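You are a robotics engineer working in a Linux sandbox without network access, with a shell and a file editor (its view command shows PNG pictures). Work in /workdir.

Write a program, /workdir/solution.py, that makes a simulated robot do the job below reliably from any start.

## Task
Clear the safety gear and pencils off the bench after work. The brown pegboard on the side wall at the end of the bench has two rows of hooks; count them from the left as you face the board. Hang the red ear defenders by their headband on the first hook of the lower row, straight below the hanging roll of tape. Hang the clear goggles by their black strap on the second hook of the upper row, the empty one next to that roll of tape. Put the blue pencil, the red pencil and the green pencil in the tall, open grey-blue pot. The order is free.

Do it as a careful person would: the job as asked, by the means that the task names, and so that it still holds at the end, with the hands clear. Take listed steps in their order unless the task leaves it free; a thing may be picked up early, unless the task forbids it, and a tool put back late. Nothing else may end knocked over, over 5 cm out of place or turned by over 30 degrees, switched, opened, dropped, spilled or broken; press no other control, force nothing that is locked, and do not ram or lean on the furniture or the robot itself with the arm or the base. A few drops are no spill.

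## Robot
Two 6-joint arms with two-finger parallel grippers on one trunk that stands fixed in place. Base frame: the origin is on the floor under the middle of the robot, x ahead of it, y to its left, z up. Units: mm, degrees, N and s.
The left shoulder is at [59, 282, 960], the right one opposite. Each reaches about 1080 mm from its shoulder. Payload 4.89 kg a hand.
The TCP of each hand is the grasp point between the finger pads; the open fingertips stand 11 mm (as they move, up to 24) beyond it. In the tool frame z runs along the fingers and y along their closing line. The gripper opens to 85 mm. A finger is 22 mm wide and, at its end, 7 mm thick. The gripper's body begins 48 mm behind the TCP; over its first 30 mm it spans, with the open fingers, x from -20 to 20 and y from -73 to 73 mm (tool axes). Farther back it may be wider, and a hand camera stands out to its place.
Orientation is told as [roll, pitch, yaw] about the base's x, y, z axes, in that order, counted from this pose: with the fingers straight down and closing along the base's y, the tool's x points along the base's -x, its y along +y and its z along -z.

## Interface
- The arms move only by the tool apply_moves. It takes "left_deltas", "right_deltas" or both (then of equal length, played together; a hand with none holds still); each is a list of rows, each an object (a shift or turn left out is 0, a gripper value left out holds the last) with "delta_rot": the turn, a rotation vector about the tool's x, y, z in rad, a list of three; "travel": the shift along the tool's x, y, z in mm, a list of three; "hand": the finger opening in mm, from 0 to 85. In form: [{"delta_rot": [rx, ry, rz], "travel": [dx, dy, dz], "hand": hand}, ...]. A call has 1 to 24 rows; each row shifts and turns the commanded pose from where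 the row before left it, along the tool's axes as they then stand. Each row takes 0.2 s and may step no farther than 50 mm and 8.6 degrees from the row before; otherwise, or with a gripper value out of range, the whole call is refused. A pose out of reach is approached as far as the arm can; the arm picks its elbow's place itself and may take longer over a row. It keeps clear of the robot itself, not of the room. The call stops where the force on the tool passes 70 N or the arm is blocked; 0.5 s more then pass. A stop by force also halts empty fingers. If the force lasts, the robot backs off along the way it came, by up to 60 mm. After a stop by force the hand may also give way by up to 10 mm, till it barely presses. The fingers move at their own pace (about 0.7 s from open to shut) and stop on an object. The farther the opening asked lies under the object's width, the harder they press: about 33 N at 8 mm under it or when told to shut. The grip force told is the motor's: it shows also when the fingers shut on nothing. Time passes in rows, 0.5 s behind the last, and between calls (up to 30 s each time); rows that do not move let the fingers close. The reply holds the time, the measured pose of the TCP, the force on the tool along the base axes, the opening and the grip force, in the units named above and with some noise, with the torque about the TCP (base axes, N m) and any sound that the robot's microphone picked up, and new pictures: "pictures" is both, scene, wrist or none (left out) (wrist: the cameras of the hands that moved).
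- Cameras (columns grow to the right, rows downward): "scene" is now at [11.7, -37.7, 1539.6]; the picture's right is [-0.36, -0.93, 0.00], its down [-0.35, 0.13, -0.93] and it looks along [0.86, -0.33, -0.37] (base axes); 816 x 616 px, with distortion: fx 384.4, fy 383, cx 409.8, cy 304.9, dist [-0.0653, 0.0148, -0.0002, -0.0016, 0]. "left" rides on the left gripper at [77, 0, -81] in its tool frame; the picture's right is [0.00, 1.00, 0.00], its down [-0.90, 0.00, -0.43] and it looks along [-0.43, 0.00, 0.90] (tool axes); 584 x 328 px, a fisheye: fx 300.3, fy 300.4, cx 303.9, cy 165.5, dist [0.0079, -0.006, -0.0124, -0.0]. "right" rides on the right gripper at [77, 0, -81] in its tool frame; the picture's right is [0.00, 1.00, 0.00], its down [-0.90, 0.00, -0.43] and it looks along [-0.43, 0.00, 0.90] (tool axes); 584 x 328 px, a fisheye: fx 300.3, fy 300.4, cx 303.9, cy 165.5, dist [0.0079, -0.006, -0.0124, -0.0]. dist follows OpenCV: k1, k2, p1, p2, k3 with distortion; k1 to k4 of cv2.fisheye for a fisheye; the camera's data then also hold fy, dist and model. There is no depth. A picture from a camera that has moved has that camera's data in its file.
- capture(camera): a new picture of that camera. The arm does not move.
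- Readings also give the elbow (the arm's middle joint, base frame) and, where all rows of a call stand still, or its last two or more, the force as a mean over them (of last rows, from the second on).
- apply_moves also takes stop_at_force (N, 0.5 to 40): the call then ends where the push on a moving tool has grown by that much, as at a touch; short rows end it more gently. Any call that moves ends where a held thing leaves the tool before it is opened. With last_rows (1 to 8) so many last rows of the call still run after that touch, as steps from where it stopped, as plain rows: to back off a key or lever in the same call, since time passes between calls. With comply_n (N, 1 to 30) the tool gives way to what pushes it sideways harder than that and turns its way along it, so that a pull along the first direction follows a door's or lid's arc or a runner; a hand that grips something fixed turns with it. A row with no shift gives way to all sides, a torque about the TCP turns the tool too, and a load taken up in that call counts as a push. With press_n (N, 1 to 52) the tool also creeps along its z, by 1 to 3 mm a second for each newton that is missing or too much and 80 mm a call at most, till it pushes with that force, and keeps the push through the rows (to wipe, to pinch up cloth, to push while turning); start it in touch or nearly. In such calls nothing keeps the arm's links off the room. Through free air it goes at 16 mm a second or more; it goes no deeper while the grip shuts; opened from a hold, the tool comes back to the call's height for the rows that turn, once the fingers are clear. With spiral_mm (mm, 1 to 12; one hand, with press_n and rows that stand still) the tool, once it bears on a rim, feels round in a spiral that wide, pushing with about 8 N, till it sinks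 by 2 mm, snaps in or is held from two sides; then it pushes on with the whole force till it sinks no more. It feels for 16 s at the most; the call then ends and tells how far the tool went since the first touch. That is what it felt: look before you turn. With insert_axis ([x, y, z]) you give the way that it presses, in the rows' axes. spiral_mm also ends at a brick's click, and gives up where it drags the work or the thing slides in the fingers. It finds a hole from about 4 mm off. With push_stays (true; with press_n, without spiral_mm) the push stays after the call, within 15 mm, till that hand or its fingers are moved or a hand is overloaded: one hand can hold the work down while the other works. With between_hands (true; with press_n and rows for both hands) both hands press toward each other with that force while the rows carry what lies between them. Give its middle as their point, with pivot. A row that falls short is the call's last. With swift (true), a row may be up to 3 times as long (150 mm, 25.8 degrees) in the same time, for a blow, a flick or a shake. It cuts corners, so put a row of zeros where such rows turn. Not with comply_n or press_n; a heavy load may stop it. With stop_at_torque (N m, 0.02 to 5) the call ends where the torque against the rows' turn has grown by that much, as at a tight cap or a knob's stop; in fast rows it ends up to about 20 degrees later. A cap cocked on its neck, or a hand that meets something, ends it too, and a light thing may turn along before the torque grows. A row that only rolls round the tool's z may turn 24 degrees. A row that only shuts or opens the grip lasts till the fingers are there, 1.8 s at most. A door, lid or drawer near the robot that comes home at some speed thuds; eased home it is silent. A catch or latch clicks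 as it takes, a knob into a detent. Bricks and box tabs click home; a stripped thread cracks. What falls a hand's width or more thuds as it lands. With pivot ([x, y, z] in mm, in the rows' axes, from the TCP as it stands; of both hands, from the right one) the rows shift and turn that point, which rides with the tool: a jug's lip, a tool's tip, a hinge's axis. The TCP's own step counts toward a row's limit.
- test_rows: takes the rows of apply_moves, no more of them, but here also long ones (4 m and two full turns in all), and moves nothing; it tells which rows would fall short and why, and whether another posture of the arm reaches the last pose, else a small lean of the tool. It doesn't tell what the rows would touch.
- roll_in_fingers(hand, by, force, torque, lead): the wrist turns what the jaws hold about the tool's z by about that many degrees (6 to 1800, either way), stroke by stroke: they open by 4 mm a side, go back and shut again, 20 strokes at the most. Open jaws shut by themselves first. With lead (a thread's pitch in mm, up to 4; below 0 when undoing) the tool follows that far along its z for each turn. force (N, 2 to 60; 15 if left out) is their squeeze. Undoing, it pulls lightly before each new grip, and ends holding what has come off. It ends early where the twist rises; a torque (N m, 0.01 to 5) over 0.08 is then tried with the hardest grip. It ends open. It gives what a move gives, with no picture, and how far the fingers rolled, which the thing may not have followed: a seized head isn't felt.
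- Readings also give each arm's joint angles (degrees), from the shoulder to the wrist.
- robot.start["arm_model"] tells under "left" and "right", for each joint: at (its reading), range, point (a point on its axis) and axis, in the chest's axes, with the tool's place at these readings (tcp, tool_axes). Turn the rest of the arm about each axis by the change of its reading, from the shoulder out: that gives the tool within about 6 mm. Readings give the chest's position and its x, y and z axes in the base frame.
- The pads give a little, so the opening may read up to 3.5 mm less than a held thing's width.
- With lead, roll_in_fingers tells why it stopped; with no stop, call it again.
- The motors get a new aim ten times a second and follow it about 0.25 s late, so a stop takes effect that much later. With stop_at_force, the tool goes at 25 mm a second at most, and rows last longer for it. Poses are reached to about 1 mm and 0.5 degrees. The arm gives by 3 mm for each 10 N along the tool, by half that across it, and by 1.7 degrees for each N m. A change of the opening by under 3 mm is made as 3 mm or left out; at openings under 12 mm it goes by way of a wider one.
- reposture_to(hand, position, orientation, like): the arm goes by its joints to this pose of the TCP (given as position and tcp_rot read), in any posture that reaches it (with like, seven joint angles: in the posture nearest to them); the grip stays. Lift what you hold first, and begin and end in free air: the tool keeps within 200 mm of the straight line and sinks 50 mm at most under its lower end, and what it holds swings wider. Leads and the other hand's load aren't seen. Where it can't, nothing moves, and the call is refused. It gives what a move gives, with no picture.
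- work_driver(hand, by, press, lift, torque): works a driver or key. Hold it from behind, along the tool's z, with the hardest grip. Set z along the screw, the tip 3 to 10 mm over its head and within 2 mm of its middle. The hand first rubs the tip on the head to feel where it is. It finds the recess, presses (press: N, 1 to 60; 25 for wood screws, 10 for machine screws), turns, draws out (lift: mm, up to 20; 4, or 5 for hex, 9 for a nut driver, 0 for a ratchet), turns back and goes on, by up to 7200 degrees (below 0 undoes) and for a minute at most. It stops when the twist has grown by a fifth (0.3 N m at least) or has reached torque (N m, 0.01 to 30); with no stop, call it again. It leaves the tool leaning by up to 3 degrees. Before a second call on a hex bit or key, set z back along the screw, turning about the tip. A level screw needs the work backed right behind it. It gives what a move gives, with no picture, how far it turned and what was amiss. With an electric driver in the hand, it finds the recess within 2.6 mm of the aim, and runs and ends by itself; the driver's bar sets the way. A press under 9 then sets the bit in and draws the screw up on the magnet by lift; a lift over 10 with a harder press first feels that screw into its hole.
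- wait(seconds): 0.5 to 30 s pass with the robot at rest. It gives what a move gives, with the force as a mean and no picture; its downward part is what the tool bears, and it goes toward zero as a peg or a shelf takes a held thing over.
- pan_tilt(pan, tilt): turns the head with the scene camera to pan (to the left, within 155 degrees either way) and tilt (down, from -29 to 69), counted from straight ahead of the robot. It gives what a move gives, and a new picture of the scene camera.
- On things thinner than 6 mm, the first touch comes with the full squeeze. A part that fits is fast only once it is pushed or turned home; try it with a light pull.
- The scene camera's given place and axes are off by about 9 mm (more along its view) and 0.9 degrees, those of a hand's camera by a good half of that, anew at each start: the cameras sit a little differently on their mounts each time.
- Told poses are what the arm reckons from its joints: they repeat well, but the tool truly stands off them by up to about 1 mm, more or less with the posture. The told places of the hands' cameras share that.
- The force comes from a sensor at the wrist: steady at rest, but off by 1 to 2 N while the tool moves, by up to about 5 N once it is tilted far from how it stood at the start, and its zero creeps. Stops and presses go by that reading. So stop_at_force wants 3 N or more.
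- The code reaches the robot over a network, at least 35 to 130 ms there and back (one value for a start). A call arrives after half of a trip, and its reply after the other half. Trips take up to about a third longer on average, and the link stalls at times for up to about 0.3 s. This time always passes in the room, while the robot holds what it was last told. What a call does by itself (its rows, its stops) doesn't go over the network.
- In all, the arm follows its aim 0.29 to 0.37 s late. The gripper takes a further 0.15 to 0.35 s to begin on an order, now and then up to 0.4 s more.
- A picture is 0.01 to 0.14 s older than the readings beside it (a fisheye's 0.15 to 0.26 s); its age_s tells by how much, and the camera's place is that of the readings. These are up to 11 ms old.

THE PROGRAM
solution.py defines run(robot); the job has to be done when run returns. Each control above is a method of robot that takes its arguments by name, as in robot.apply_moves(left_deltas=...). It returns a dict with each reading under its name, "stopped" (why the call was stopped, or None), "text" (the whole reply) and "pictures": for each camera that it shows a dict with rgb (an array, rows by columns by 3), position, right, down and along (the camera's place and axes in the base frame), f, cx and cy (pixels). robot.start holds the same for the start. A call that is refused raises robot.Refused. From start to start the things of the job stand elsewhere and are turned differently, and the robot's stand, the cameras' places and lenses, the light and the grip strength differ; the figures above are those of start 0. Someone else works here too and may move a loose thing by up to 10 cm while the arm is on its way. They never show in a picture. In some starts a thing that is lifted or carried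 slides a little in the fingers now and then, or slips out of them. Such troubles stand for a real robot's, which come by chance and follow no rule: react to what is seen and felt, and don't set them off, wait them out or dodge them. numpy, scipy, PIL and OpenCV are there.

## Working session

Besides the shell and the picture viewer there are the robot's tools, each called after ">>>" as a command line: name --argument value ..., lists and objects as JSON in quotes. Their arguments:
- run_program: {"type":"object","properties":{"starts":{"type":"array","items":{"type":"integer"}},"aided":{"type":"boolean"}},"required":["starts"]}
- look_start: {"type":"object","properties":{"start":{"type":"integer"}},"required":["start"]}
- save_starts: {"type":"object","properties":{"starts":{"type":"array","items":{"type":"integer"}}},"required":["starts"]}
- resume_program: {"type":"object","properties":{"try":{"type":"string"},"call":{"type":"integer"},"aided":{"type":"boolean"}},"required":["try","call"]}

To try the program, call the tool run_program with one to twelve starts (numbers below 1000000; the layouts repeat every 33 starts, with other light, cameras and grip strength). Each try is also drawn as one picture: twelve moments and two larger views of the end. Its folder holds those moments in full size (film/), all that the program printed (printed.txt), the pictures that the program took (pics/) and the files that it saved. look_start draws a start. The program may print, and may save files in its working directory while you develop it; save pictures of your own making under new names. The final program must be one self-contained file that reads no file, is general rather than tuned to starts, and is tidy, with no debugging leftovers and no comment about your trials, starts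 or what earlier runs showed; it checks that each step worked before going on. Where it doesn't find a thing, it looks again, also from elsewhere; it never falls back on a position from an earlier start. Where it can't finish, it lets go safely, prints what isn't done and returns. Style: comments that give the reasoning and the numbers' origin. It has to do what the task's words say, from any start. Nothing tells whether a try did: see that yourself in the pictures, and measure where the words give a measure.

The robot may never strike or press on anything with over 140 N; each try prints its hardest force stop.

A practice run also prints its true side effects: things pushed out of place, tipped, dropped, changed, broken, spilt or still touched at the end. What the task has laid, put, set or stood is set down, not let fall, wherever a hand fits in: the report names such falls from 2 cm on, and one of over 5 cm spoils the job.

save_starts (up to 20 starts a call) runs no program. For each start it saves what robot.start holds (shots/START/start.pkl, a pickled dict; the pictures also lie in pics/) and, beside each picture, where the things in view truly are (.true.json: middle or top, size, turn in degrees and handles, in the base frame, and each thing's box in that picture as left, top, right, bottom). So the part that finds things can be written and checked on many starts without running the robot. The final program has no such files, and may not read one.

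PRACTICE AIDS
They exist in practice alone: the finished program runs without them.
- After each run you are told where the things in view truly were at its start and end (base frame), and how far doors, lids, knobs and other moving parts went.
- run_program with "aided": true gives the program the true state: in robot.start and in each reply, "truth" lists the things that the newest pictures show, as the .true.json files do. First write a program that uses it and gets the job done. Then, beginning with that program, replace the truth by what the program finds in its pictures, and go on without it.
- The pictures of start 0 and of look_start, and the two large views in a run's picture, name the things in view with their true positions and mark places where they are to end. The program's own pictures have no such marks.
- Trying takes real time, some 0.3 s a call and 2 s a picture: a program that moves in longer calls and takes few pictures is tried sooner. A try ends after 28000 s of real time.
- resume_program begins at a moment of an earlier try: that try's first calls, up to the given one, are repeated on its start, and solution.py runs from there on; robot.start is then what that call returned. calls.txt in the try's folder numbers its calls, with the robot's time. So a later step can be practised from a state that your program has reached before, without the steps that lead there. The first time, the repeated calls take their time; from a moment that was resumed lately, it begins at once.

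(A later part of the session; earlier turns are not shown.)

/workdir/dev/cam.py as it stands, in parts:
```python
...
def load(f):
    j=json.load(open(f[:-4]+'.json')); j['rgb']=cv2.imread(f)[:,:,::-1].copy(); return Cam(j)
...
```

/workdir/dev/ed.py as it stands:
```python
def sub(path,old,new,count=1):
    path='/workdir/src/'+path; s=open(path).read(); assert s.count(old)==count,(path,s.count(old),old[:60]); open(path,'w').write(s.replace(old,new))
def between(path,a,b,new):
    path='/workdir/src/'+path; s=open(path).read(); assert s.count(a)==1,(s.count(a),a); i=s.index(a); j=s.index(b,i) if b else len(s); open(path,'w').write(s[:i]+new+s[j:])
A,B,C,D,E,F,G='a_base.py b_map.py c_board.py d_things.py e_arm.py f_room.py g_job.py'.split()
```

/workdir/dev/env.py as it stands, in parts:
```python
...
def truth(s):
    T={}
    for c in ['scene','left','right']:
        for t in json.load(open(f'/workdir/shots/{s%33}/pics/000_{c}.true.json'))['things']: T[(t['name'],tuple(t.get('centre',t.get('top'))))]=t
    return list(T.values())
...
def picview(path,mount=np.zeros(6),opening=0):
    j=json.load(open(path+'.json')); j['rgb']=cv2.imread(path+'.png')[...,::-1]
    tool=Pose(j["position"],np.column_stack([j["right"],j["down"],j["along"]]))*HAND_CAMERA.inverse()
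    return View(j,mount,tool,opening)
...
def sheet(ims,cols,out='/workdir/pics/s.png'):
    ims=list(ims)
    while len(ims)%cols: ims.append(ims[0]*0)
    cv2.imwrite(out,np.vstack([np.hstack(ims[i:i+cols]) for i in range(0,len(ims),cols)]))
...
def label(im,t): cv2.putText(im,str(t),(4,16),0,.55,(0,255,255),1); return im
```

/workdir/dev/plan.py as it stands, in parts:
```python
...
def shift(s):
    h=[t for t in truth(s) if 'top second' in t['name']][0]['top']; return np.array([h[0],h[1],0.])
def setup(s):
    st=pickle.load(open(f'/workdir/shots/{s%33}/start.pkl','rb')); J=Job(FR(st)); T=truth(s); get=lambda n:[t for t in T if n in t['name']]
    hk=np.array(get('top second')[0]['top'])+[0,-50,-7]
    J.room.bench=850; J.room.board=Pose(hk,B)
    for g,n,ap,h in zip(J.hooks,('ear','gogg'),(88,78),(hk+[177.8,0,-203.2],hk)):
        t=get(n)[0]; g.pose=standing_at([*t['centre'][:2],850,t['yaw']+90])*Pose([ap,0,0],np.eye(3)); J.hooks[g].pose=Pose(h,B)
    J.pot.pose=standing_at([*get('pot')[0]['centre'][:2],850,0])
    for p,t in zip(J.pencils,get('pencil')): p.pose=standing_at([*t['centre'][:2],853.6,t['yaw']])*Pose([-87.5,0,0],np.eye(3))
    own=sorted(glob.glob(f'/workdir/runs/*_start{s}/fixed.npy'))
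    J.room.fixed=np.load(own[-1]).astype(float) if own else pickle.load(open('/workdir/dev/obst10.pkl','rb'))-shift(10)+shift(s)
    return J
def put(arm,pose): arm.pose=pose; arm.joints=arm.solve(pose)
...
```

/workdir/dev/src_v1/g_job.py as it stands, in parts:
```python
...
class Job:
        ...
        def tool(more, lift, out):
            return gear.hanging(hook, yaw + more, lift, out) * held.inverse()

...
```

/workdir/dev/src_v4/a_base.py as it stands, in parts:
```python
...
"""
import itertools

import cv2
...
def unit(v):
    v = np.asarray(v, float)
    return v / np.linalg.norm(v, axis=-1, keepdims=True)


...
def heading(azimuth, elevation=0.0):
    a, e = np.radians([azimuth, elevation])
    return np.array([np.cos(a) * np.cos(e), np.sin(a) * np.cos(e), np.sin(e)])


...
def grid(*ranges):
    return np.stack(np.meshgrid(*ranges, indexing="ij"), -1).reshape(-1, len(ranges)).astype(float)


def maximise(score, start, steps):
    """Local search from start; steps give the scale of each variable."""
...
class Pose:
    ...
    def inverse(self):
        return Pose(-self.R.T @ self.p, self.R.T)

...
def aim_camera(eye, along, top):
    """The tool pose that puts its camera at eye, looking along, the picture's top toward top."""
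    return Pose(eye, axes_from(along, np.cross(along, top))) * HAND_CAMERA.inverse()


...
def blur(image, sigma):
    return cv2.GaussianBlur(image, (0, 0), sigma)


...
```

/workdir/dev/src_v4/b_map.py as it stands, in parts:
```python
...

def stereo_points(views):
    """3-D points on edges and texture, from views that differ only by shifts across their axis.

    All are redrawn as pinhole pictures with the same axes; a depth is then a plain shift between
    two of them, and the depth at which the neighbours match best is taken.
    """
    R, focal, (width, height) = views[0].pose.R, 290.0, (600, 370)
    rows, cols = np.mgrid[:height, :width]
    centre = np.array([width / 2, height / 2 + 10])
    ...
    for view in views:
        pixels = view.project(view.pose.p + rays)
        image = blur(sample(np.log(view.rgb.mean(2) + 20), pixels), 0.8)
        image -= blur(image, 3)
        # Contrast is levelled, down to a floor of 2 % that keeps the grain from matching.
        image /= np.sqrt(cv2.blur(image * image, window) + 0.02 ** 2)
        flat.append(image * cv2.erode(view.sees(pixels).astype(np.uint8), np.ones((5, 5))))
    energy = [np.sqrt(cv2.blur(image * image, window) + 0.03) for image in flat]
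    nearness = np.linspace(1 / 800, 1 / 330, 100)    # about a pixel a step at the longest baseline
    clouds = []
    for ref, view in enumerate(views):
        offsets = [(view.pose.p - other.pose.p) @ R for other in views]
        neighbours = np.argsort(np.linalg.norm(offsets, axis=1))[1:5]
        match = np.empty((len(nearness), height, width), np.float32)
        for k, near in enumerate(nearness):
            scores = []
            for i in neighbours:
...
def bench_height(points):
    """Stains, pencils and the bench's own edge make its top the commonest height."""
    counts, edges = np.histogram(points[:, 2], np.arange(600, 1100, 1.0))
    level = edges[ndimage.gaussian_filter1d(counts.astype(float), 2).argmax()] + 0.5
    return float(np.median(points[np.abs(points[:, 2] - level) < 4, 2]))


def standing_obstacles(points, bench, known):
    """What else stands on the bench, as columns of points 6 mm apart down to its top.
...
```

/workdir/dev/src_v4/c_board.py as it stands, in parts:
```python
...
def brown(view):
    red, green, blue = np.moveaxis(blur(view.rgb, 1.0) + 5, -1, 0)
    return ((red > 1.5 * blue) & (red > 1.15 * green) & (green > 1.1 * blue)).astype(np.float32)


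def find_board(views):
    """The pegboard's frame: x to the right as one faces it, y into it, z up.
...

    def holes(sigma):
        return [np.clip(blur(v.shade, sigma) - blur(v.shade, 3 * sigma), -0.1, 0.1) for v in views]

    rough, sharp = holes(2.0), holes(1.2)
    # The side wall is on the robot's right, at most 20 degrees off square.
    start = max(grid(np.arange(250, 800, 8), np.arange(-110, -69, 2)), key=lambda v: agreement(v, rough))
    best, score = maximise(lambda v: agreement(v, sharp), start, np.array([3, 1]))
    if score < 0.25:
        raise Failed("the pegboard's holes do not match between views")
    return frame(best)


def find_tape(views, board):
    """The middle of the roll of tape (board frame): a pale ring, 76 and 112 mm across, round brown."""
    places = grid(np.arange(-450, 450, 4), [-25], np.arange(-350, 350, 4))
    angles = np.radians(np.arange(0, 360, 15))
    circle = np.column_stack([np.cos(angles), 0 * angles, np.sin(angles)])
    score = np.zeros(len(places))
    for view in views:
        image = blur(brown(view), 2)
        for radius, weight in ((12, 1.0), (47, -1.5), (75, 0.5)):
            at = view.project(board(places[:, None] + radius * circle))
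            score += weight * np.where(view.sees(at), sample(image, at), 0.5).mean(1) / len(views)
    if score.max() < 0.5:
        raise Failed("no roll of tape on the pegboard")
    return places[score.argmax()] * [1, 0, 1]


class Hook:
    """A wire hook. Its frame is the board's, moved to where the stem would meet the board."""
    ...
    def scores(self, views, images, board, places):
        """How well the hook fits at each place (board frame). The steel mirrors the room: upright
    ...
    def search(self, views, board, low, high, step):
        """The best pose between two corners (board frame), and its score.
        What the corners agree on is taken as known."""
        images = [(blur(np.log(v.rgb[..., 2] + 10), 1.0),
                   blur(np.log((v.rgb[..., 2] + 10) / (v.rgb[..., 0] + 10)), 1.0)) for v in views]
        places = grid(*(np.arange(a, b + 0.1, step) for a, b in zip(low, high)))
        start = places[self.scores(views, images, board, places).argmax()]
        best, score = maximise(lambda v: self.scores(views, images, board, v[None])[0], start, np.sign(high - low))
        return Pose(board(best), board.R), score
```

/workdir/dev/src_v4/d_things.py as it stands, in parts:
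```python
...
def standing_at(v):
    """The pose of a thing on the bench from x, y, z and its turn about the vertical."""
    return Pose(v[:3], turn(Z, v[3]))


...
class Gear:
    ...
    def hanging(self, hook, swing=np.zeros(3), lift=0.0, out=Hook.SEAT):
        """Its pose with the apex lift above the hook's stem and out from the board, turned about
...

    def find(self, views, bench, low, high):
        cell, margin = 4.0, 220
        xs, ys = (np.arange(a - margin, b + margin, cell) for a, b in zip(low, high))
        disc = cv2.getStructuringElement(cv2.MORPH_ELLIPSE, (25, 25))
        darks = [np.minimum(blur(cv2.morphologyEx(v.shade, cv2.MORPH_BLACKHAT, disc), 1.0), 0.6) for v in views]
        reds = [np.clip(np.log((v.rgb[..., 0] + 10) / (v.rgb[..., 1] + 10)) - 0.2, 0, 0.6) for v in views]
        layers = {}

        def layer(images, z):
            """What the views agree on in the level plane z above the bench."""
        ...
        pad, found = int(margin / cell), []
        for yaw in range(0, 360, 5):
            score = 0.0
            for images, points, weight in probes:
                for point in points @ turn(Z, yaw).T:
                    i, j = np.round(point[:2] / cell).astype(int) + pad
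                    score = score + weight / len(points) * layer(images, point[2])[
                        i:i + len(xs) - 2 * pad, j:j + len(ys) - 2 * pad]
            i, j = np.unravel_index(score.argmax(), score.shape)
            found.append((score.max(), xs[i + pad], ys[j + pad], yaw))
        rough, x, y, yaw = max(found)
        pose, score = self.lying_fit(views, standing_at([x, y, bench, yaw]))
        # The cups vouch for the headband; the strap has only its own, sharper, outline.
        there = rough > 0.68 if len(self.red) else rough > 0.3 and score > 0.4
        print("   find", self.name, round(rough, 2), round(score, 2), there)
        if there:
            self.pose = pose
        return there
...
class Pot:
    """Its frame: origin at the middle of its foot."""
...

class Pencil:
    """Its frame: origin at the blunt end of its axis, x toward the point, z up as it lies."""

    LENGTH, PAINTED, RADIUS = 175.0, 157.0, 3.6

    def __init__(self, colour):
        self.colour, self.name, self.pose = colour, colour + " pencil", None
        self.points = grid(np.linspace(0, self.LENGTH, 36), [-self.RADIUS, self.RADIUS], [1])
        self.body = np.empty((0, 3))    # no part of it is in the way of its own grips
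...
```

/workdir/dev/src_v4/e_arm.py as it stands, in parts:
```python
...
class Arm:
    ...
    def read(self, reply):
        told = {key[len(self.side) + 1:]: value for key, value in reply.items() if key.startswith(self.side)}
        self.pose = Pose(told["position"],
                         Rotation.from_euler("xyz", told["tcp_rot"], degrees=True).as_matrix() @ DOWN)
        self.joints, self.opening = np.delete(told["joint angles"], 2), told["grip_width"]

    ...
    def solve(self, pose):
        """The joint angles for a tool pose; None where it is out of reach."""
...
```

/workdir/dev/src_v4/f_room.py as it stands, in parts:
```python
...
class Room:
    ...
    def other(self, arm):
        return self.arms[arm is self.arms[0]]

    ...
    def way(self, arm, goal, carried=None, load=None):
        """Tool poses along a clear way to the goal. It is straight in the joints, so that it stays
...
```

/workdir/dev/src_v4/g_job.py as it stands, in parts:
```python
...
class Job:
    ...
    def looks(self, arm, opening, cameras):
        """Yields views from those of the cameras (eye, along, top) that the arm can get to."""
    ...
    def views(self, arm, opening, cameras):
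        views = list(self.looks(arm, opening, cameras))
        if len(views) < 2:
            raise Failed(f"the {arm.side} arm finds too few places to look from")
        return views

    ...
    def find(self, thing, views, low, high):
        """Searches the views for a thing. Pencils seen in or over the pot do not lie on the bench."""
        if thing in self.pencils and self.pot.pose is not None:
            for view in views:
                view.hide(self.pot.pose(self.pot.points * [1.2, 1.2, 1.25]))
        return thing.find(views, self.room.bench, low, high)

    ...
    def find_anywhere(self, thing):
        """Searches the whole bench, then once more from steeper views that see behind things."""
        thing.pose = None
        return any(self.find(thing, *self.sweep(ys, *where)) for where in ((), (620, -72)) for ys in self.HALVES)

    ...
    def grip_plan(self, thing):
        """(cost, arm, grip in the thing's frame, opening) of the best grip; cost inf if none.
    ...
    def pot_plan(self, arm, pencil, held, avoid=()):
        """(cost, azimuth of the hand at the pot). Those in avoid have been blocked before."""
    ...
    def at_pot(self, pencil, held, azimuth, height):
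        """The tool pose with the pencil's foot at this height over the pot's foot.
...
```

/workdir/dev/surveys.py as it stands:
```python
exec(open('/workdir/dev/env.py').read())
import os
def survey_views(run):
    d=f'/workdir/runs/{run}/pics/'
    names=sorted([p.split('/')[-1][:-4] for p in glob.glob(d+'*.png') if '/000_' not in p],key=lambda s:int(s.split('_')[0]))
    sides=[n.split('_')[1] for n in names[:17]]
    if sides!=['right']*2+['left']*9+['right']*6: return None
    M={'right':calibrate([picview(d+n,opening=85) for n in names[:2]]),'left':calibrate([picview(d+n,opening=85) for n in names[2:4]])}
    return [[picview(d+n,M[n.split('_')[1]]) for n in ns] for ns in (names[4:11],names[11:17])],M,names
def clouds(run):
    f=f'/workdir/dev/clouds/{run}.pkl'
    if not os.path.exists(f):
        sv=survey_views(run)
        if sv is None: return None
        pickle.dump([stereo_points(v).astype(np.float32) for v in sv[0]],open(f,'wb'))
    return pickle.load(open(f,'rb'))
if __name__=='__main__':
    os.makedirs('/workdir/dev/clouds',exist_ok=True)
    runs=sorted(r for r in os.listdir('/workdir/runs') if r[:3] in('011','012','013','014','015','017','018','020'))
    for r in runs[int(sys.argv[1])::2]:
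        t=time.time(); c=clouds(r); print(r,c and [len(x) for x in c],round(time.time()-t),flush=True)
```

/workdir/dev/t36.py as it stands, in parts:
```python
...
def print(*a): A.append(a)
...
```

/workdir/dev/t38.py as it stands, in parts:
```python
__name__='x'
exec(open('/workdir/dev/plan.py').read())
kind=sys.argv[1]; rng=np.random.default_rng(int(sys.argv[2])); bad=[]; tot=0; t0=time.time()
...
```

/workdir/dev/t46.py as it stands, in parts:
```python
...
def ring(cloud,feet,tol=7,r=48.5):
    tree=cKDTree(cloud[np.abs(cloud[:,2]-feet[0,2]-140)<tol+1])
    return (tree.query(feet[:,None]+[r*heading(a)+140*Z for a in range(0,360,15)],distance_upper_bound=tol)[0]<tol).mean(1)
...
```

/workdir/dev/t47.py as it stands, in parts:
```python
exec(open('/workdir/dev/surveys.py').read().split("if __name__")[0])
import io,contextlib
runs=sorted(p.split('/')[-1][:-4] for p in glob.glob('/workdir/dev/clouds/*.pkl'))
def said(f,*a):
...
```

```bash
cd /workdir && python - <<'EOF'
exec(open('/workdir/dev/ed.py').read())
sub(A,"import itertools\n","import functools\nimport itertools\n")
sub(B,"def stereo_points(views):","@functools.lru_cache(maxsize=2)\ndef stereo_points(views):")
sub(B,"nearness = np.linspace(1 / 800, 1 / 330, 100)","nearness = np.linspace(1 / 800, 1 / 280, 130)")
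between(D,"""    def find(self, views, bench, low, high):
        rough, sharp = ([blur(np.log(v.rgb + 10), sigma)""","class Pencil:",'''    def best_of(self, views, feet, least):
        """Moves it to the best of the places, refined, if that scores over least."""
        feet = feet[self.others.query(feet + 50 * Z, distance_upper_bound=30)[0] > 30]
        if not len(feet):
            return False
        rough, sharp = ([blur(np.log(v.rgb + 10), sigma) for v in views] for sigma in (1.6, 0.9))
        # The outline depends a little on where the pot stands, so it is scored patch by patch.
        patch = (feet[:, 0] // 80) * 1000 + feet[:, 1] // 80
        score = np.empty(len(feet))
        for key in np.unique(patch):
            score[patch == key] = self.scores(views, rough, feet[patch == key], 2.5)
        start = feet[score.argmax()]
        best, top = maximise(lambda v: self.scores(views, sharp, np.r_[v, start[2]][None], 1.6)[0],
                             start[:2], np.array([2, 2]))
        print("   find pot", round(score.max(), 2), round(top, 2), best.round(1))
        # A best match that lies just where the pot was is the pot, even if a hand hides part of it.
        stayed = self.pose is not None and np.linalg.norm(best - self.pose.p[:2]) < self.SLACK
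        there = (score.max() + top) / 2 > (0.3 if stayed else least)
        if there:
            self.pose = standing_at([*best, start[2], 0])
        return there

    def find(self, views, bench, low, high):
        """From afar a blue machine can score as much as the pot, 0.55; so its rim must also show in
        depth, as a ring. Where over half of a ring shows, nothing else scores over 0.25."""
        feet = grid(np.arange(low[0], high[0], 4), np.arange(low[1], high[1], 4), [bench])
        rim = [(self.RADIUS - 1.5) * heading(a) + self.HEIGHT * Z for a in range(0, 360, 15)]
        apart = cKDTree(stereo_points(views)).query(feet[:, None] + rim, distance_upper_bound=8)[0]
        return self.best_of(views, feet[(apart < 8).mean(1) > 0.55], 0.4)

    def refit(self, views):
        """From close by the pot scores 0.6 to 0.9, the machines up to 0.45."""
        steps = np.arange(-120, 121, 4)
        return self.best_of(views, self.pose.p + grid(steps, steps, [0]), 0.5)


''')
sub(D,"""            i, j = np.unravel_index(score.argmax(), score.shape)
            found.append((score.max(), xs[i], ys[j], yaw))""","""            score = score[45:-45, 45:-45]    # its middle lies between the corners
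            i, j = np.unravel_index(score.argmax(), score.shape)
            found.append((score.max(), xs[i + 45], ys[j + 45], yaw))""")
sub(G,"views = list(self.looks(arm, opening, cameras))","views = tuple(self.looks(arm, opening, cameras))")
sub(G,"        return thing.find(views, self.room.bench, low, high)","        # No thing's middle lies beyond the bench's front edge, which the map gives to 30 mm.\n        return thing.find(views, self.room.bench, np.maximum(low, [self.room.front - 30, -np.inf]), high)")
EOF
grep -n "front" src/*.py | cut -c1-170
sed -i 's/return \[\[picview(d+n,M\[n.split(._.)\[1\]\]) for n in ns\] for ns in/return [tuple(picview(d+n,M[n.split("_")[1]]) for n in ns) for ns in/' dev/surveys.py; grep -n tuple dev/surveys.py
cat > dev/t48.py <<'EOF'
exec(open('/workdir/dev/surveys.py').read().split("if __name__")[0])
import io,contextlib
class FR:
    def __init__(s,st): s.start=st
runs=sorted(p.split('/')[-1][:-4] for p in glob.glob('/workdir/dev/clouds/*.pkl'))
for run in runs[int(sys.argv[1])::2]:
    s=int(run.split('start')[1]); old=np.vstack(clouds(run)).astype(float); H,M,names=survey_views(run)
    J=Job(FR(pickle.load(open(f'/workdir/shots/{s%33}/start.pkl','rb')))); room=J.room
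    P=np.vstack([stereo_points(v) for v in H]); room.bench=bench_height(P); room.front=np.percentile(P[np.abs(P[:,2]-room.bench)<4,0],5)
    halves=[(v,(520, min(ys) - 175), (980, max(ys) + 130)) for v,ys in zip(H,Job.HALVES)]
    o=io.StringIO()
    with contextlib.redirect_stdout(o): ok=[any(J.find(t,*h) for h in halves[::-1 if t in J.hooks else 1]) for t in room.things]
    known=[t.pose(t.points) for t in room.things if t.pose is not None]
    F,F0=standing_obstacles(P,room.bench,known),standing_obstacles(old,room.bench,known)
    d=cKDTree(F0).query(F)[0]; d0=cKDTree(F).query(F0)[0]; m=(np.abs(F[:,1])<700)&(F[:,0]<1000); m0=(np.abs(F0[:,1])<700)&(F0[:,0]<1000)
    T=truth(s); pot=np.array([t for t in T if 'pot' in t['name']][0]['centre'][:2])
    pe=[min(np.linalg.norm(p.pose(87.5*X)[:2]-t['centre'][:2]) for t in T if 'pencil' in t['name']).round() for p in J.pencils if p.pose]
    print(run,all(ok),f'front {room.front:.0f}',[l.split('pot ')[1][:9] for l in o.getvalue().split('\n') if 'pot' in l],'pot err',(J.pot.pose.p[:2]-pot).round(),'pe',*pe,f'new {(d[m]>20).sum()} {d[m].max():.0f}',F[m][d[m].argmax()].round(),f'lost {(d0[m0]>20).sum()} {d0[m0].max():.0f}',F0[m0][d0[m0].argmax()].round(),flush=True)
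EOF
(OMP_NUM_THREADS=1 python dev/t48.py 0 > /tmp/s0.txt 2>&1 & OMP_NUM_THREADS=1 python dev/t48.py 1 > /tmp/s1.txt 2>&1; wait); cat /tmp/s0.txt /tmp/s1.txt
```

```text
src/d_things.py:214:        """Pixels on the rim (36 first), the foot's front and the two sides, with outward normals."""
src/e_arm.py:18:        # Its place of rest: out of the other arm's way, over the floor in front of the bench.
src/f_room.py:13:        self.bench, self.front = 0.0, 0.0    # the height of the bench's top, the x of its front edge
src/g_job.py:79:        # No thing's middle lies beyond the bench's front edge, which the map gives to 30 mm.
src/g_job.py:80:        return thing.find(views, self.room.bench, np.maximum(low, [self.room.front - 30, -np.inf]), high)
src/g_job.py:103:        room.front = np.percentile(points[np.abs(points[:, 2] - room.bench) < 4, 0], 5)
src/g_job.py:104:        print("   bench", round(room.bench, 1), round(room.front))
src/g_job.py:263:            if rolled[:, 0].min() < self.room.front or trees[self.left].query(swung)[0].min() < 6:
src/g_job.py:485:        """Makes ready for a new try. If that fails too, the hands draw toward the robot's front,
src/g_job.py:502:            if arm.pose.p[0] > self.room.front and arm.follow([below], 8, touch=4):
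9:    return [tuple(picview(d+n,M[n.split("_")[1]]) for n in ns) for ns in (names[4:11],names[11:17])],M,names
012_start1 True front 580 ['0.66 0.64'] pot err [2. 2.] pe 4.0 8.0 4.0 new 36 21 [ 917. -532. 1021.] lost 12 22 [ 875. -631.  883.]
014_start14 True front 576 ['0.68 0.67'] pot err [-3.  3.] pe 2.0 2.0 4.0 new 14 25 [862.  78. 849.] lost 373 33 [ 958. -594. 1035.]
014_start20 True front 579 ['0.62 0.57'] pot err [-4.  4.] pe 3.0 2.0 5.0 new 0 12 [ 870. -415.  868.] lost 0 19 [ 991. -187.  910.]
015_start35 True front 570 ['0.61 0.56'] pot err [-5.  0.] pe 1.0 5.0 2.0 new 8 24 [900.  93. 850.] lost 37 34 [ 864. -597. 1048.]
015_start51 True front 622 ['0.72 0.7 '] pot err [-2. -0.] pe 1.0 4.0 5.0 new 0 20 [ 913. -628.  880.] lost 0 13 [ 993. -232.  874.]
015_start62 True front 577 ['0.6 0.52 '] pot err [-5.  4.] pe 1.0 4.0 4.0 new 0 12 [ 707. -628.  853.] lost 148 31 [ 821. -550.  853.]
017_start39 True front 627 ['0.68 0.68'] pot err [2. 2.] pe 4.0 2.0 7.0 new 23 26 [915. 103. 852.] lost 0 15 [ 954. -551.  888.]
017_start56 True front 578 ['0.68 0.68'] pot err [-1.  3.] pe 1.0 1.0 3.0 new 0 11 [ 949. -320.  850.] lost 0 14 [919. -70. 964.]
017_start61 True front 575 ['0.75 0.75'] pot err [-2.  2.] pe 2.0 2.0 3.0 new 0 9 [ 849. -654.  850.] lost 929 67 [1000.  378.  850.]
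018_start37 True front 575 ['0.65 0.62'] pot err [-6. -1.] pe 7.0 7.0 4.0 new 0 12 [ 999. -185.  874.] lost 79 30 [ 825. -581.  850.]
018_start40 True front 581 ['0.65 0.64'] pot err [-0.  4.] pe 1.0 1.0 5.0 new 24 42 [637. 680. 849.] lost 1 22 [ 869. -472. 1047.]
018_start42 True front 573 ['0.67 0.69'] pot err [-1.  3.] pe 2.0 1.0 4.0 new 0 20 [ 992. -292.  924.] lost 0 8 [920.  14. 978.]
018_start45 True front 574 ['0.67 0.69'] pot err [-2.  1.] pe 2.0 2.0 2.0 new 0 12 [ 889. -236.  899.] lost 0 18 [ 919. -530.  851.]
018_start48 True front 623 ['0.69 0.68'] pot err [-2. -1.] pe 4.0 2.0 5.0 new 200 128 [ 602. -480.  888.] lost 0 20 [ 954. -216.  900.]
018_start52 True front 618 ['0.66 0.64'] pot err [-4. -1.] pe 1.0 5.0 5.0 new 0 20 [ 859. -513.  848.] lost 0 15 [917.  21. 986.]
020_start100 True front 573 ['0.62 0.58'] pot err [-7. -0.] pe 4.0 4.0 8.0 new 386 64 [711. 700. 850.] lost 90 32 [ 951. -133.  928.]
020_start109 True front 619 ['0.65 0.66'] pot err [-3.  2.] pe 4.0 3.0 4.0 new 0 19 [ 913. -624.  892.] lost 1 21 [ 985. -138.  928.]
020_start121 True front 574 ['0.69 0.64'] pot err [-3.  2.] pe 2.0 2.0 3.0 new 0 13 [ 904. -668.  850.] lost 749 54 [ 982. -482. 1042.]
020_start124 True front 618 ['0.62 0.57'] pot err [-6.  5.] pe 4.0 5.0 6.0 new 209 49 [ 995. -320.  976.] lost 69 37 [ 883. -272.  910.]
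020_start129 True front 577 ['0.66 0.66'] pot err [1. 0.] pe 4.0 3.0 4.0 new 1 21 [ 854. -261.  881.] lost 20 24 [925. -21. 851.]
020_start131 True front 574 ['0.67 0.68'] pot err [-3.  3.] pe 2.0 2.0 1.0 new 0 12 [ 988. -203.  922.] lost 0 9 [ 904. -239.  850.]
012_start2 True front 586 ['0.65 0.64'] pot err [-3. -4.] pe 6.0 5.0 6.0 new 0 9 [ 879. -162.  869.] lost 0 19 [ 867. -276.  905.]
014_start2 True front 586 ['0.65 0.64'] pot err [-3. -4.] pe 6.0 5.0 6.0 new 7 23 [990. 101. 946.] lost 149 31 [ 996. -597. 1048.]
014_start30 True front 576 ['0.62 0.6 '] pot err [-3.  5.] pe 6.0 4.0 8.0 new 0 12 [ 924. -510.  873.] lost 0 19 [ 912. -294.  909.]
015_start47 True front 579 ['0.7 0.65 '] pot err [ 1. -1.] pe 4.0 4.0 4.0 new 225 35 [ 978. -553.  850.] lost 0 12 [ 990. -211.  916.]
015_start60 True front 568 ['0.65 0.65'] pot err [-4.  2.] pe 6.0 3.0 6.0 new 373 42 [670. 331. 921.] lost 479 54 [937. 373. 849.]
015_start63 True front 580 ['0.62 0.55'] pot err [-13.   1.] pe 10.0 9.0 12.0 new 489 58 [ 877. -644. 1070.] lost 0 17 [ 871. -632.  878.]
017_start49 True front 573 ['0.84 0.78'] pot err [-2.  4.] pe 0.0 4.0 6.0 new 0 8 [ 927. -100.  903.] lost 1 22 [ 705. -496.  879.]
017_start57 True front 573 ['0.73 0.66'] pot err [-2. -4.] pe 4.0 5.0 5.0 new 142 48 [792. 377. 848.] lost 0 18 [ 924. -355.  848.]
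017_start96 True front 580 ['0.63 0.61'] pot err [-6.  0.] pe 4.0 4.0 5.0 new 0 9 [ 901. -146.  910.] lost 0 15 [ 919. -356.  922.]
018_start38 True front 621 ['0.69 0.72'] pot err [-1. -2.] pe 3.0 5.0 5.0 new 90 35 [803. 620. 850.] lost 0 12 [937. 320. 946.]
018_start41 True front 620 ['0.65 0.62'] pot err [-2.  2.] pe 2.0 2.0 4.0 new 0 12 [ 962. -418.  874.] lost 682 58 [ 998. -599. 1030.]
018_start44 True front 623 ['0.61 0.6 '] pot err [-3.  4.] pe 2.0 2.0 2.0 new 0 14 [951. 146. 874.] lost 4 21 [ 986. -124.  922.]
018_start46 True front 576 ['0.69 0.66'] pot err [-1.  0.] pe 3.0 1.0 1.0 new 0 18 [ 942. -424.  849.] lost 0 18 [865. 428. 849.]
018_start50 True front 577 ['0.66 0.67'] pot err [-3.  2.] pe 3.0 3.0 2.0 new 204 30 [981. -83. 848.] lost 0 18 [ 915. -527.  848.]
018_start54 True front 582 ['0.73 0.68'] pot err [-0. -2.] pe 5.0 4.0 6.0 new 1885 84 [ 985. -550. 1036.] lost 70 27 [ 932. -664.  850.]
020_start102 True front 601 ['0.6 0.56 '] pot err [-2.  4.] pe 1.0 1.0 1.0 new 0 12 [ 872. -442.  877.] lost 0 9 [650. 332. 853.]
020_start119 True front 572 ['0.66 0.7 '] pot err [0. 1.] pe 3.0 4.0 4.0 new 0 13 [ 989. -241.  935.] lost 0 12 [995. -61. 851.]
020_start123 True front 577 ['0.75 0.71'] pot err [-3. -0.] pe 2.0 4.0 4.0 new 0 11 [739. 328. 850.] lost 1 20 [ 988. -151.  922.]
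020_start125 True front 569 ['0.65 0.65'] pot err [-7. -0.] pe 5.0 6.0 7.0 new 77 31 [996. 628. 851.] lost 0 15 [ 903. -122.  851.]
020_start130 True front 579 ['0.57 0.5 '] pot err [-4.  7.] pe 6.0 5.0 4.0 new 18 35 [ 871. -603. 1061.] lost 0 9 [ 990. -406.  869.]
020_start99 True front 620 ['0.67 0.65'] pot err [-3.  1.] pe 3.0 2.0 4.0 new 446 38 [ 866. -550.  851.] lost 0 9 [987. -40. 989.]
```

```bash
cd /workdir && cat > dev/t49.py <<'EOF'
exec(open('/workdir/dev/surveys.py').read().split("if __name__")[0])
for run,lim in (('020_start130',14),('019_start52',8),('019_start54',8)):
    H,M,names=survey_views(run); d=f'/workdir/runs/{run}/pics/'; groups=[[]]; last=None
    for n in names[17:]:
        v=picview(d+n,M[n.split('_')[1]]); a=v.told.R[:,2]
        sweep=abs(a[1])<.03 and abs(v.told.p[2]-1300)<40
        if not sweep or last is None or np.linalg.norm(a-last[0])>.05 or abs(v.told.p[1]-last[1])>100 or n.split('_')[1]!=last[2]: groups.append([])
        if sweep: groups[-1].append(v); last=(a,v.told.p[1],n.split('_')[1])
    groups=[g for g in groups if len(g)>3][:lim]
    for g in groups:
        ys=[v.told.p[1] for v in g]; p=Pot(); r=p.find(tuple(g),851.,(550,min(ys)-175),(980,max(ys)+130)); print(run,len(g),g[0].told.p.round(),round(min(ys)),round(max(ys)),r,flush=True)
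EOF
cat > dev/t50.py <<'EOF'
exec(open('/workdir/dev/plan.py').read().split("if __name__")[0])
import collections
rng=np.random.default_rng(1); C=collections.Counter()
for s in (35,47,51,60,63,39,49,56,57,61,37,38,42,44,48,52,54):
    J=setup(s); J.room.front=shift(s)[0]+80; home=J.pot.pose.p.copy()
    for g in J.hooks: g.pose=g.hanging(J.hooks[g]); J.todo.remove(g)
    fx=cKDTree(J.room.fixed[J.room.fixed[:,2]>865][:,:2])
    for k in range(8):
        for a in J.arms: put(a,a.home); a.opening=8
        p=J.pencils[k%3]; J.pot.pose=standing_at([*home,0]); c,a,G,o=J.grip_plan(p)
        if G is None: continue
        for _ in range(100):
            new=home+rng.uniform(60,100)*heading(rng.uniform(0,360))
            if fx.query(new[:2])[0]>45 and new[0]>J.room.front+35: break
        else: continue
        J.pot.pose=standing_at([*new,0])
        try: pc,az=J.pot_plan(a,p,G.inverse())
        except Failed: C['noplan']+=1; print(s,new.round(),a.side,'noplan'); continue
        put(a,J.at_pot(p,G.inverse(),az,200)); w=J.room.other(a); w.opening=85; n=0
        for off in (85,100,70,115):
            for d in (340,400):
                e=new+d*heading(az-w.mirror[1,1]*off)+330*Z
                if n<2:
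                    try: J.room.way(w,aim_camera(e,new+200*Z-e,-Z)); n+=1
                    except Failed: pass
        C[n]+=1
        if n<2: print(s,new.round(),a.side,az,'watch',n)
print(C)
EOF
(OMP_NUM_THREADS=1 python dev/t49.py > /tmp/s0.txt 2>&1 & OMP_NUM_THREADS=1 python dev/t50.py > /tmp/s1.txt 2>&1; wait); cat /tmp/s0.txt /tmp/s1.txt
```

```text
   find pot 0.67 0.64 [796.1  11.5]
020_start130 4 [ 517. -105. 1322.] -105 136 True
   find pot 0.57 0.5 [797.   12.1]
020_start130 7 [ 517.  460. 1321.] -80 460 True
   find pot 0.67 0.65 [796.2  11.4]
020_start130 4 [ 518. -105. 1322.] -105 136 True
   find pot 0.57 0.52 [797.   13.2]
020_start130 7 [ 518.  460. 1322.] -81 460 True
   find pot 0.87 0.85 [804.4   6.2]
020_start130 6 [ 518. -500. 1321.] -500 -50 True
020_start130 4 [ 653.  461. 1312.] 190 461 False
020_start130 4 [ 654. -501. 1309.] -501 -229 False
   find pot 0.65 0.66 [796.3  11.6]
020_start130 4 [ 519.  -99. 1323.] -99 140 True
   find pot 0.58 0.53 [796.9  13.7]
020_start130 7 [ 518.  460. 1322.] -81 460 True
   find pot 0.87 0.85 [803.8   6.3]
020_start130 6 [ 518. -500. 1322.] -500 -49 True
020_start130 4 [ 654.  462. 1310.] 190 462 False
020_start130 4 [ 653. -501. 1311.] -501 -230 False
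   find pot 0.64 0.65 [796.3  11.4]
020_start130 4 [ 518. -100. 1323.] -100 140 True
   find pot 0.59 0.54 [797.   13.6]
020_start130 7 [ 521.  460. 1323.] -81 460 True
Counter({2: 125})
```

```bash
cd /workdir && cat > dev/t51.py <<'EOF'
exec(open('/workdir/dev/plan.py').read().split("if __name__")[0])
J=setup(35)
for x,pitch in ((490,-52),(620,-72),(640,-75),(680,-80),(700,-72)):
  for ys in J.HALVES:
    a=J.right if np.mean(ys)<-60 else J.left
    for b in J.arms: put(b,b.home); b.opening=0
    out=[]
    for i,y in enumerate(ys):
        g=aim_camera([x, y, 1300] + 35 * (-1) ** i * heading(0, pitch + 90), heading(0, pitch), -X)
        try: J.room.way(a,g); out.append(f'{y}:ok'); put(a,g)
        except Failed as e: out.append(f'{y}:'+('nosolve' if a.solve(g) is None else str(e)[-12:]))
    print(x,pitch,a.side,out)
EOF
python dev/t51.py; python - <<'EOF'
import json,glob
d='/workdir/runs/020_start130/pics/'
for n in (257,260,262,264,266,268,271,273,276,278,280,284,286,288,290,293,299):
    f=glob.glob(d+f'{n}_*.json')[0]; j=json.load(open(f)); print(f[-14:],[round(x) for x in j['position']],[round(x,2) for x in j['along']])
EOF
```

```text
490 -52 left ['460:ok', '370:ok', '280:ok', '190:ok', '100:ok', '10:ok', '-80:ok']
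490 -52 right ['-500:ok', '-410:ok', '-320:ok', '-230:ok', '-140:ok', '-50:ok']
620 -72 left ['460:ok', '370:ok', '280:ok', '190:ok', '100:nosolve', '10:ok', '-80:nosolve']
620 -72 right ['-500:ok', '-410:ok', '-320:ok', '-230:ok', '-140:nosolve', '-50:ok']
640 -75 left ['460:ok', '370:ok', '280:ok', '190:ok', '100:nosolve', '10:nosolve', '-80:nosolve']
640 -75 right ['-500:ok', '-410:ok', '-320:ok', '-230:ok', '-140:nosolve', '-50:ok']
680 -80 left ['460:nosolve', '370:ok', '280:nosolve', '190:ok', '100:nosolve', '10:nosolve', '-80:nosolve']
680 -80 right ['-500:nosolve', '-410:ok', '-320:nosolve', '-230:ok', '-140:nosolve', '-50:nosolve']
700 -72 left ['460:nosolve', '370:ok', '280:nosolve', '190:ok', '100:nosolve', '10:nosolve', '-80:nosolve']
700 -72 right ['-500:nosolve', '-410:ok', '-320:nosolve', '-230:ok', '-140:nosolve', '-50:nosolve']
257_right.json [518, -500, 1321] [0.61, -0.0, -0.79]
260_right.json [463, -411, 1278] [0.62, 0.01, -0.79]
262_right.json [518, -319, 1321] [0.62, -0.0, -0.79]
264_right.json [463, -230, 1278] [0.62, 0.0, -0.79]
266_right.json [517, -139, 1321] [0.62, 0.0, -0.79]
268_right.json [462, -50, 1277] [0.62, -0.0, -0.79]
/271_left.json [653, 461, 1312] [0.31, -0.0, -0.95]
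/273_left.json [588, 369, 1290] [0.3, 0.0, -0.95]
/276_left.json [653, 280, 1311] [0.31, 0.0, -0.95]
/278_left.json [587, 190, 1290] [0.31, -0.0, -0.95]
/280_left.json [587, 9, 1289] [0.31, 0.0, -0.95]
284_right.json [654, -501, 1309] [0.31, 0.01, -0.95]
286_right.json [587, -410, 1289] [0.31, 0.0, -0.95]
288_right.json [654, -320, 1310] [0.31, 0.0, -0.95]
290_right.json [588, -229, 1288] [0.31, 0.0, -0.95]
293_right.json [587, -50, 1288] [0.31, -0.0, -0.95]
/299_left.json [519, -99, 1323] [0.61, 0.0, -0.79]
```

```bash
cd /workdir && sed -i 's/for x,pitch in .*/for x,pitch in ((600,-72),(590,-70),(580,-72)):/' dev/t51.py && python dev/t51.py; cat > dev/t52.py <<'EOF'
exec(open('/workdir/dev/surveys.py').read().split("if __name__")[0])
runs=sorted(p.split('/')[-1][:-4] for p in glob.glob('/workdir/dev/clouds/*.pkl'))
src=open('/workdir/src/c_board.py').read().replace('    if score < 0.25:','    S["board"]=round(score,2)\n    if score < 0.25:').replace('    if score.max() < 0.5:','    S["tape"]=round(score.max(),2),round(score[np.linalg.norm(places-places[score.argmax()],axis=1)>40].max(),2)\n    if score.max() < 0.5:')
src=src.replace("        start = places[self.scores(views, images, board, places).argmax()]","        sc=self.scores(views, images, board, places); start = places[sc.argmax()]; S.setdefault('h',[]).append((round(sc.max(),2),round(sc[np.linalg.norm((places-start)[:,::2],axis=1)>(25 if step==3 else 9)].max(),2)))")
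exec(src)
for run in runs[int(sys.argv[1])::2]:
    if run<'017': continue
    S={}; s=int(run.split('start')[1]); H,M,names=survey_views(run); d=f'/workdir/runs/{run}/pics/'
    V=[picview(d+n,M['right'],85) for n in names[17:31]]; far=V[:3]
    board=find_board(far); tape=find_tape(far,board); hk=np.array([t for t in truth(s) if 'top second' in t['name']][0]['top'])+[0,-50,-7]; out=[]
    for hook,(lo,hi),tr in zip((Hook((-10.5,10.5)),Hook((0,))),(((-15, 0, -280), (15, 0, -90)), ((90, 0, 15), (270, 0, 60))),(hk+[177.8,0,-203.2],hk)):
        rough,_=hook.search(far,board,tape+lo,tape+hi,3); aim=rough(-40*Y)
        near=[v for v in V[3:] if abs(np.linalg.norm(v.told.p-aim)-250)<12 and unit(aim-v.told.p)@v.told.R[:,2]>.985][:5]
        m=board.inverse()(rough.p); pose,score=hook.search(near,board,m-[28,12,28],m+[28,12,28],2); out+=[len(near),round(score,2),(pose.p-tr).round()]
    print(run,str(S).replace('np.float64','').replace('np.float32',''),*out,flush=True)
EOF
(OMP_NUM_THREADS=1 python dev/t52.py 0 > /tmp/s0.txt 2>&1 & OMP_NUM_THREADS=1 python dev/t52.py 1 > /tmp/s1.txt 2>&1; wait); cat /tmp/s0.txt /tmp/s1.txt | tr -d "()'" | sed 's/00000[0-9]*//g'
```

```text
600 -72 left ['460:ok', '370:ok', '280:ok', '190:ok', '100:nosolve', '10:ok', '-80:nosolve']
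600 -72 right ['-500:ok', '-410:ok', '-320:ok', '-230:ok', '-140:ok', '-50:ok']
590 -70 left ['460:ok', '370:ok', '280:ok', '190:ok', '100:ok', '10:ok', '-80:nosolve']
590 -70 right ['-500:ok', '-410:ok', '-320:ok', '-230:ok', '-140:ok', '-50:ok']
580 -72 left ['460:ok', '370:ok', '280:ok', '190:ok', '100:ok', '10:ok', '-80:nosolve']
580 -72 right ['-500:ok', '-410:ok', '-320:ok', '-230:ok', '-140:ok', '-50:ok']
017_start39 {board: 0.7, tape: 1.3, 0.78, h: [0.31, 0.09, 0.33, 0.24, 0.2, 0.08, 0.44, 0.22]} 5 0.33 [0. 2. 1.] 4 0.46 [1. 0. 2.]
017_start56 {board: 0.7, tape: 1.37, 0.79, h: [0.35, 0.09, 0.34, 0.24, 0.32, 0.09, 0.47, 0.25]} 5 0.35 [-3.  2.  1.] 4 0.49 [-2. -0.  2.]
017_start61 {board: 0.68, tape: 1.34, 0.74, h: [0.34, 0.09, 0.35, 0.23, 0.21, 0.07, 0.47, 0.24]} 5 0.35 [-0.  1.  1.] 4 0.5 [-1.  0.  1.]
018_start37 {board: 0.71, tape: 1.36, 0.77, h: [0.3, 0.08, 0.32, 0.21, 0.26, 0.08, 0.47, 0.28]} 5 0.33 [-1.  1.  1.] 4 0.49 [-1. -0.  1.]
018_start40 {board: 0.71, tape: 1.34, 0.77, h: [0.34, 0.09, 0.33, 0.24, 0.28, 0.08, 0.44, 0.22]} 5 0.34 [-1.  2.  1.] 4 0.48 [-0. -1.  2.]
018_start42 {board: 0.72, tape: 1.35, 0.79, h: [0.32, 0.08, 0.34, 0.26, 0.24, 0.1, 0.42, 0.2]} 5 0.35 [3. 0. 3.] 4 0.42 [1. 0. 3.]
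018_start45 {board: 0.7, tape: 1.32, 0.77, h: [0.39, 0.11, 0.35, 0.28, 0.25, 0.09, 0.43, 0.19]} 5 0.37 [1. 3. 2.] 4 0.46 [1. 1. 2.]
018_start48 {board: 0.74, tape: 1.35, 0.8, h: [0.28, 0.08, 0.31, 0.23, 0.24, 0.07, 0.5, 0.24]} 5 0.33 [0. 2. 2.] 5 0.51 [-1.  0.  2.]
018_start52 {board: 0.73, tape: 1.34, 0.81, h: [0.32, 0.08, 0.34, 0.22, 0.24, 0.09, 0.41, 0.25]} 5 0.34 [-2.  1.  1.] 4 0.43 [ 0. -4.  2.]
020_start100 {board: 0.68, tape: 1.31, 0.77, h: [0.33, 0.1, 0.37, 0.23, 0.2, 0.08, 0.42, 0.21]} 5 0.39 [-3.  1. -1.] 4 0.43 [-1. -5. -0.]
020_start109 {board: 0.73, tape: 1.34, 0.79, h: [0.32, 0.08, 0.35, 0.2, 0.31, 0.08, 0.49, 0.28]} 5 0.37 [-1.  0. -0.] 4 0.51 [-0. -1.  0.]
020_start121 {board: 0.71, tape: 1.36, 0.78, h: [0.31, 0.08, 0.32, 0.27, 0.26, 0.07, 0.45, 0.18]} 5 0.33 [0. 2. 2.] 4 0.46 [-1.  1.  2.]
020_start124 {board: 0.72, tape: 1.36, 0.8, h: [0.31, 0.1, 0.33, 0.25, 0.27, 0.09, 0.48, 0.26]} 5 0.34 [-2.  2.  0.] 4 0.51 [-1. -2.  1.]
020_start129 {board: 0.73, tape: 1.36, 0.77, h: [0.28, 0.08, 0.34, 0.22, 0.24, 0.08, 0.49, 0.28]} 5 0.36 [-2.  4.  3.] 4 0.51 [-1.  1.  4.]
020_start131 {board: 0.71, tape: 1.35, 0.74, h: [0.33, 0.08, 0.32, 0.23, 0.23, 0.08, 0.49, 0.27]} 5 0.33 [-1.  1.  0.] 4 0.53 [-2. -0.  1.]
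017_start49 {board: 0.69, tape: 1.36, 0.8, h: [0.34, 0.08, 0.33, 0.24, 0.19, 0.07, 0.39, 0.23]} 5 0.34 [ 1. -0.  0.] 4 0.41 [ 1. -3.  0.]
017_start57 {board: 0.73, tape: 1.35, 0.79, h: [0.34, 0.08, 0.32, 0.24, 0.15, 0.05, 0.45, 0.22]} 5 0.34 [-2.  2.  1.] 4 0.45 [-1. -2.  2.]
017_start96 {board: 0.76, tape: 1.37, 0.78, h: [0.29, 0.08, 0.31, 0.24, 0.23, 0.1, 0.44, 0.17]} 5 0.33 [1. 1. 1.] 4 0.45 [ 1. -1.  2.]
018_start38 {board: 0.72, tape: 1.33, 0.79, h: [0.3, 0.09, 0.32, 0.28, 0.23, 0.08, 0.42, 0.2]} 5 0.33 [2. 0. 1.] 4 0.42 [ 2. -5.  1.]
018_start41 {board: 0.71, tape: 1.33, 0.8, h: [0.29, 0.1, 0.33, 0.23, 0.28, 0.11, 0.45, 0.3]} 5 0.35 [-0.  0. -0.] 4 0.48 [ 0. -2.  1.]
018_start44 {board: 0.75, tape: 1.34, 0.79, h: [0.32, 0.08, 0.33, 0.22, 0.28, 0.07, 0.53, 0.25]} 5 0.34 [-1.  1.  0.] 5 0.53 [-2. -1.  1.]
018_start46 {board: 0.74, tape: 1.34, 0.79, h: [0.3, 0.09, 0.33, 0.22, 0.23, 0.06, 0.48, 0.23]} 5 0.34 [-1.  1.  1.] 4 0.48 [-1. -1.  1.]
018_start50 {board: 0.75, tape: 1.35, 0.75, h: [0.34, 0.08, 0.35, 0.23, 0.27, 0.09, 0.45, 0.24]} 5 0.36 [1. 1. 1.] 4 0.46 [ 1. -1.  1.]
018_start54 {board: 0.73, tape: 1.35, 0.78, h: [0.29, 0.1, 0.31, 0.23, 0.14, 0.09, 0.49, 0.24]} 5 0.32 [-2.  2.  1.] 4 0.51 [-1.  0.  1.]
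020_start102 {board: 0.73, tape: 1.36, 0.79, h: [0.31, 0.09, 0.34, 0.22, 0.19, 0.09, 0.43, 0.24]} 5 0.36 [2. 1. 1.] 4 0.44 [2. 1. 2.]
020_start119 {board: 0.7, tape: 1.34, 0.78, h: [0.37, 0.08, 0.33, 0.26, 0.23, 0.08, 0.41, 0.19]} 5 0.33 [2. 2. 2.] 4 0.43 [ 2. -2.  2.]
020_start123 {board: 0.72, tape: 1.36, 0.78, h: [0.31, 0.1, 0.33, 0.25, 0.24, 0.06, 0.43, 0.2]} 5 0.34 [2. 3. 1.] 4 0.45 [ 2. -0.  2.]
020_start125 {board: 0.66, tape: 1.38, 0.77, h: [0.34, 0.09, 0.35, 0.22, 0.29, 0.09, 0.45, 0.25]} 5 0.37 [ 3. -0.  0.] 4 0.46 [ 3. -3.  0.]
020_start130 {board: 0.7, tape: 1.36, 0.74, h: [0.34, 0.09, 0.31, 0.25, 0.28, 0.11, 0.49, 0.24]} 5 0.32 [-2.  2.  2.] 4 0.5 [-1.  0.  3.]
020_start99 {board: 0.68, tape: 1.3, 0.78, h: [0.29, 0.1, 0.36, 0.24, 0.28, 0.11, 0.42, 0.16]} 5 0.39 [2. 1. 2.] 4 0.43 [ 1. -0.  2.]
```

```bash
cd /workdir && python - <<'EOF'
exec(open('/workdir/dev/ed.py').read())
sub(C,"    if score.max() < 0.5:\n","    if score.max() < 1.0:    # the roll gives 1.3, the board's edge up to 0.8\n")
sub(G,"(620, -72)","(590, -70)")
EOF
cat > dev/t53.py <<'EOF'
exec(open('/workdir/dev/surveys.py').read().split("if __name__")[0])
ims=[]
for run in sys.argv[1:]:
    H,M,names=survey_views(run); d=f'/workdir/runs/{run}/pics/'
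    V=[picview(d+n,M[n.split('_')[1]]) for n in names]
    sw=[abs(v.told.R[1,2])<.03 and abs(v.told.p[2]-1300)<40 for v in V]
    for i in range(20,len(V)):
        if sw[i] and not sw[i-1] and V[i-1].told.p[2]<1100:
            k=i+3
            while k<len(V) and V[k].told.p[2]>1130: k+=1
            for j in (i-2,i-1,k,k+1): ims.append(label(cv2.resize(V[j].rgb[...,::-1].astype(np.uint8),None,fx=.75,fy=.75),run[4:]+' '+names[j]))
            print(run,[(V[j].tool.p.round()) for j in (i-2,i-1,k,k+1)])
sheet(ims,4)
EOF
python dev/t53.py 020_start124 020_start131 020_start129 020_start121
```

```text
020_start124 [array([ 759.,  154., 1017.]), array([761., 150., 931.]), array([ 754.,  -32., 1014.]), array([759., -35., 930.])]
020_start131 [array([ 668.,  110., 1015.]), array([670., 111., 931.]), array([ 649., -123., 1014.]), array([ 649., -123.,  929.])]
020_start129 [array([ 825.,  185., 1015.]), array([823., 188., 932.]), array([ 793.,  150., 1015.]), array([791., 149., 932.])]
020_start129 [array([ 793.,  150., 1015.]), array([791., 149., 932.]), array([ 753.,  147., 1016.]), array([752., 147., 931.])]
020_start129 [array([ 753.,  147., 1016.]), array([752., 147., 931.]), array([ 752.,  146., 1017.]), array([750., 145., 932.])]
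020_start121 [array([ 642.,  -90., 1014.]), array([ 636., -104.,  932.]), array([ 619., -215., 1014.]), array([ 628., -225.,  932.])]
020_start121 [array([ 649.,  247., 1016.]), array([655., 245., 930.]), array([ 698.,  174., 1016.]), array([699., 179., 930.])]
```

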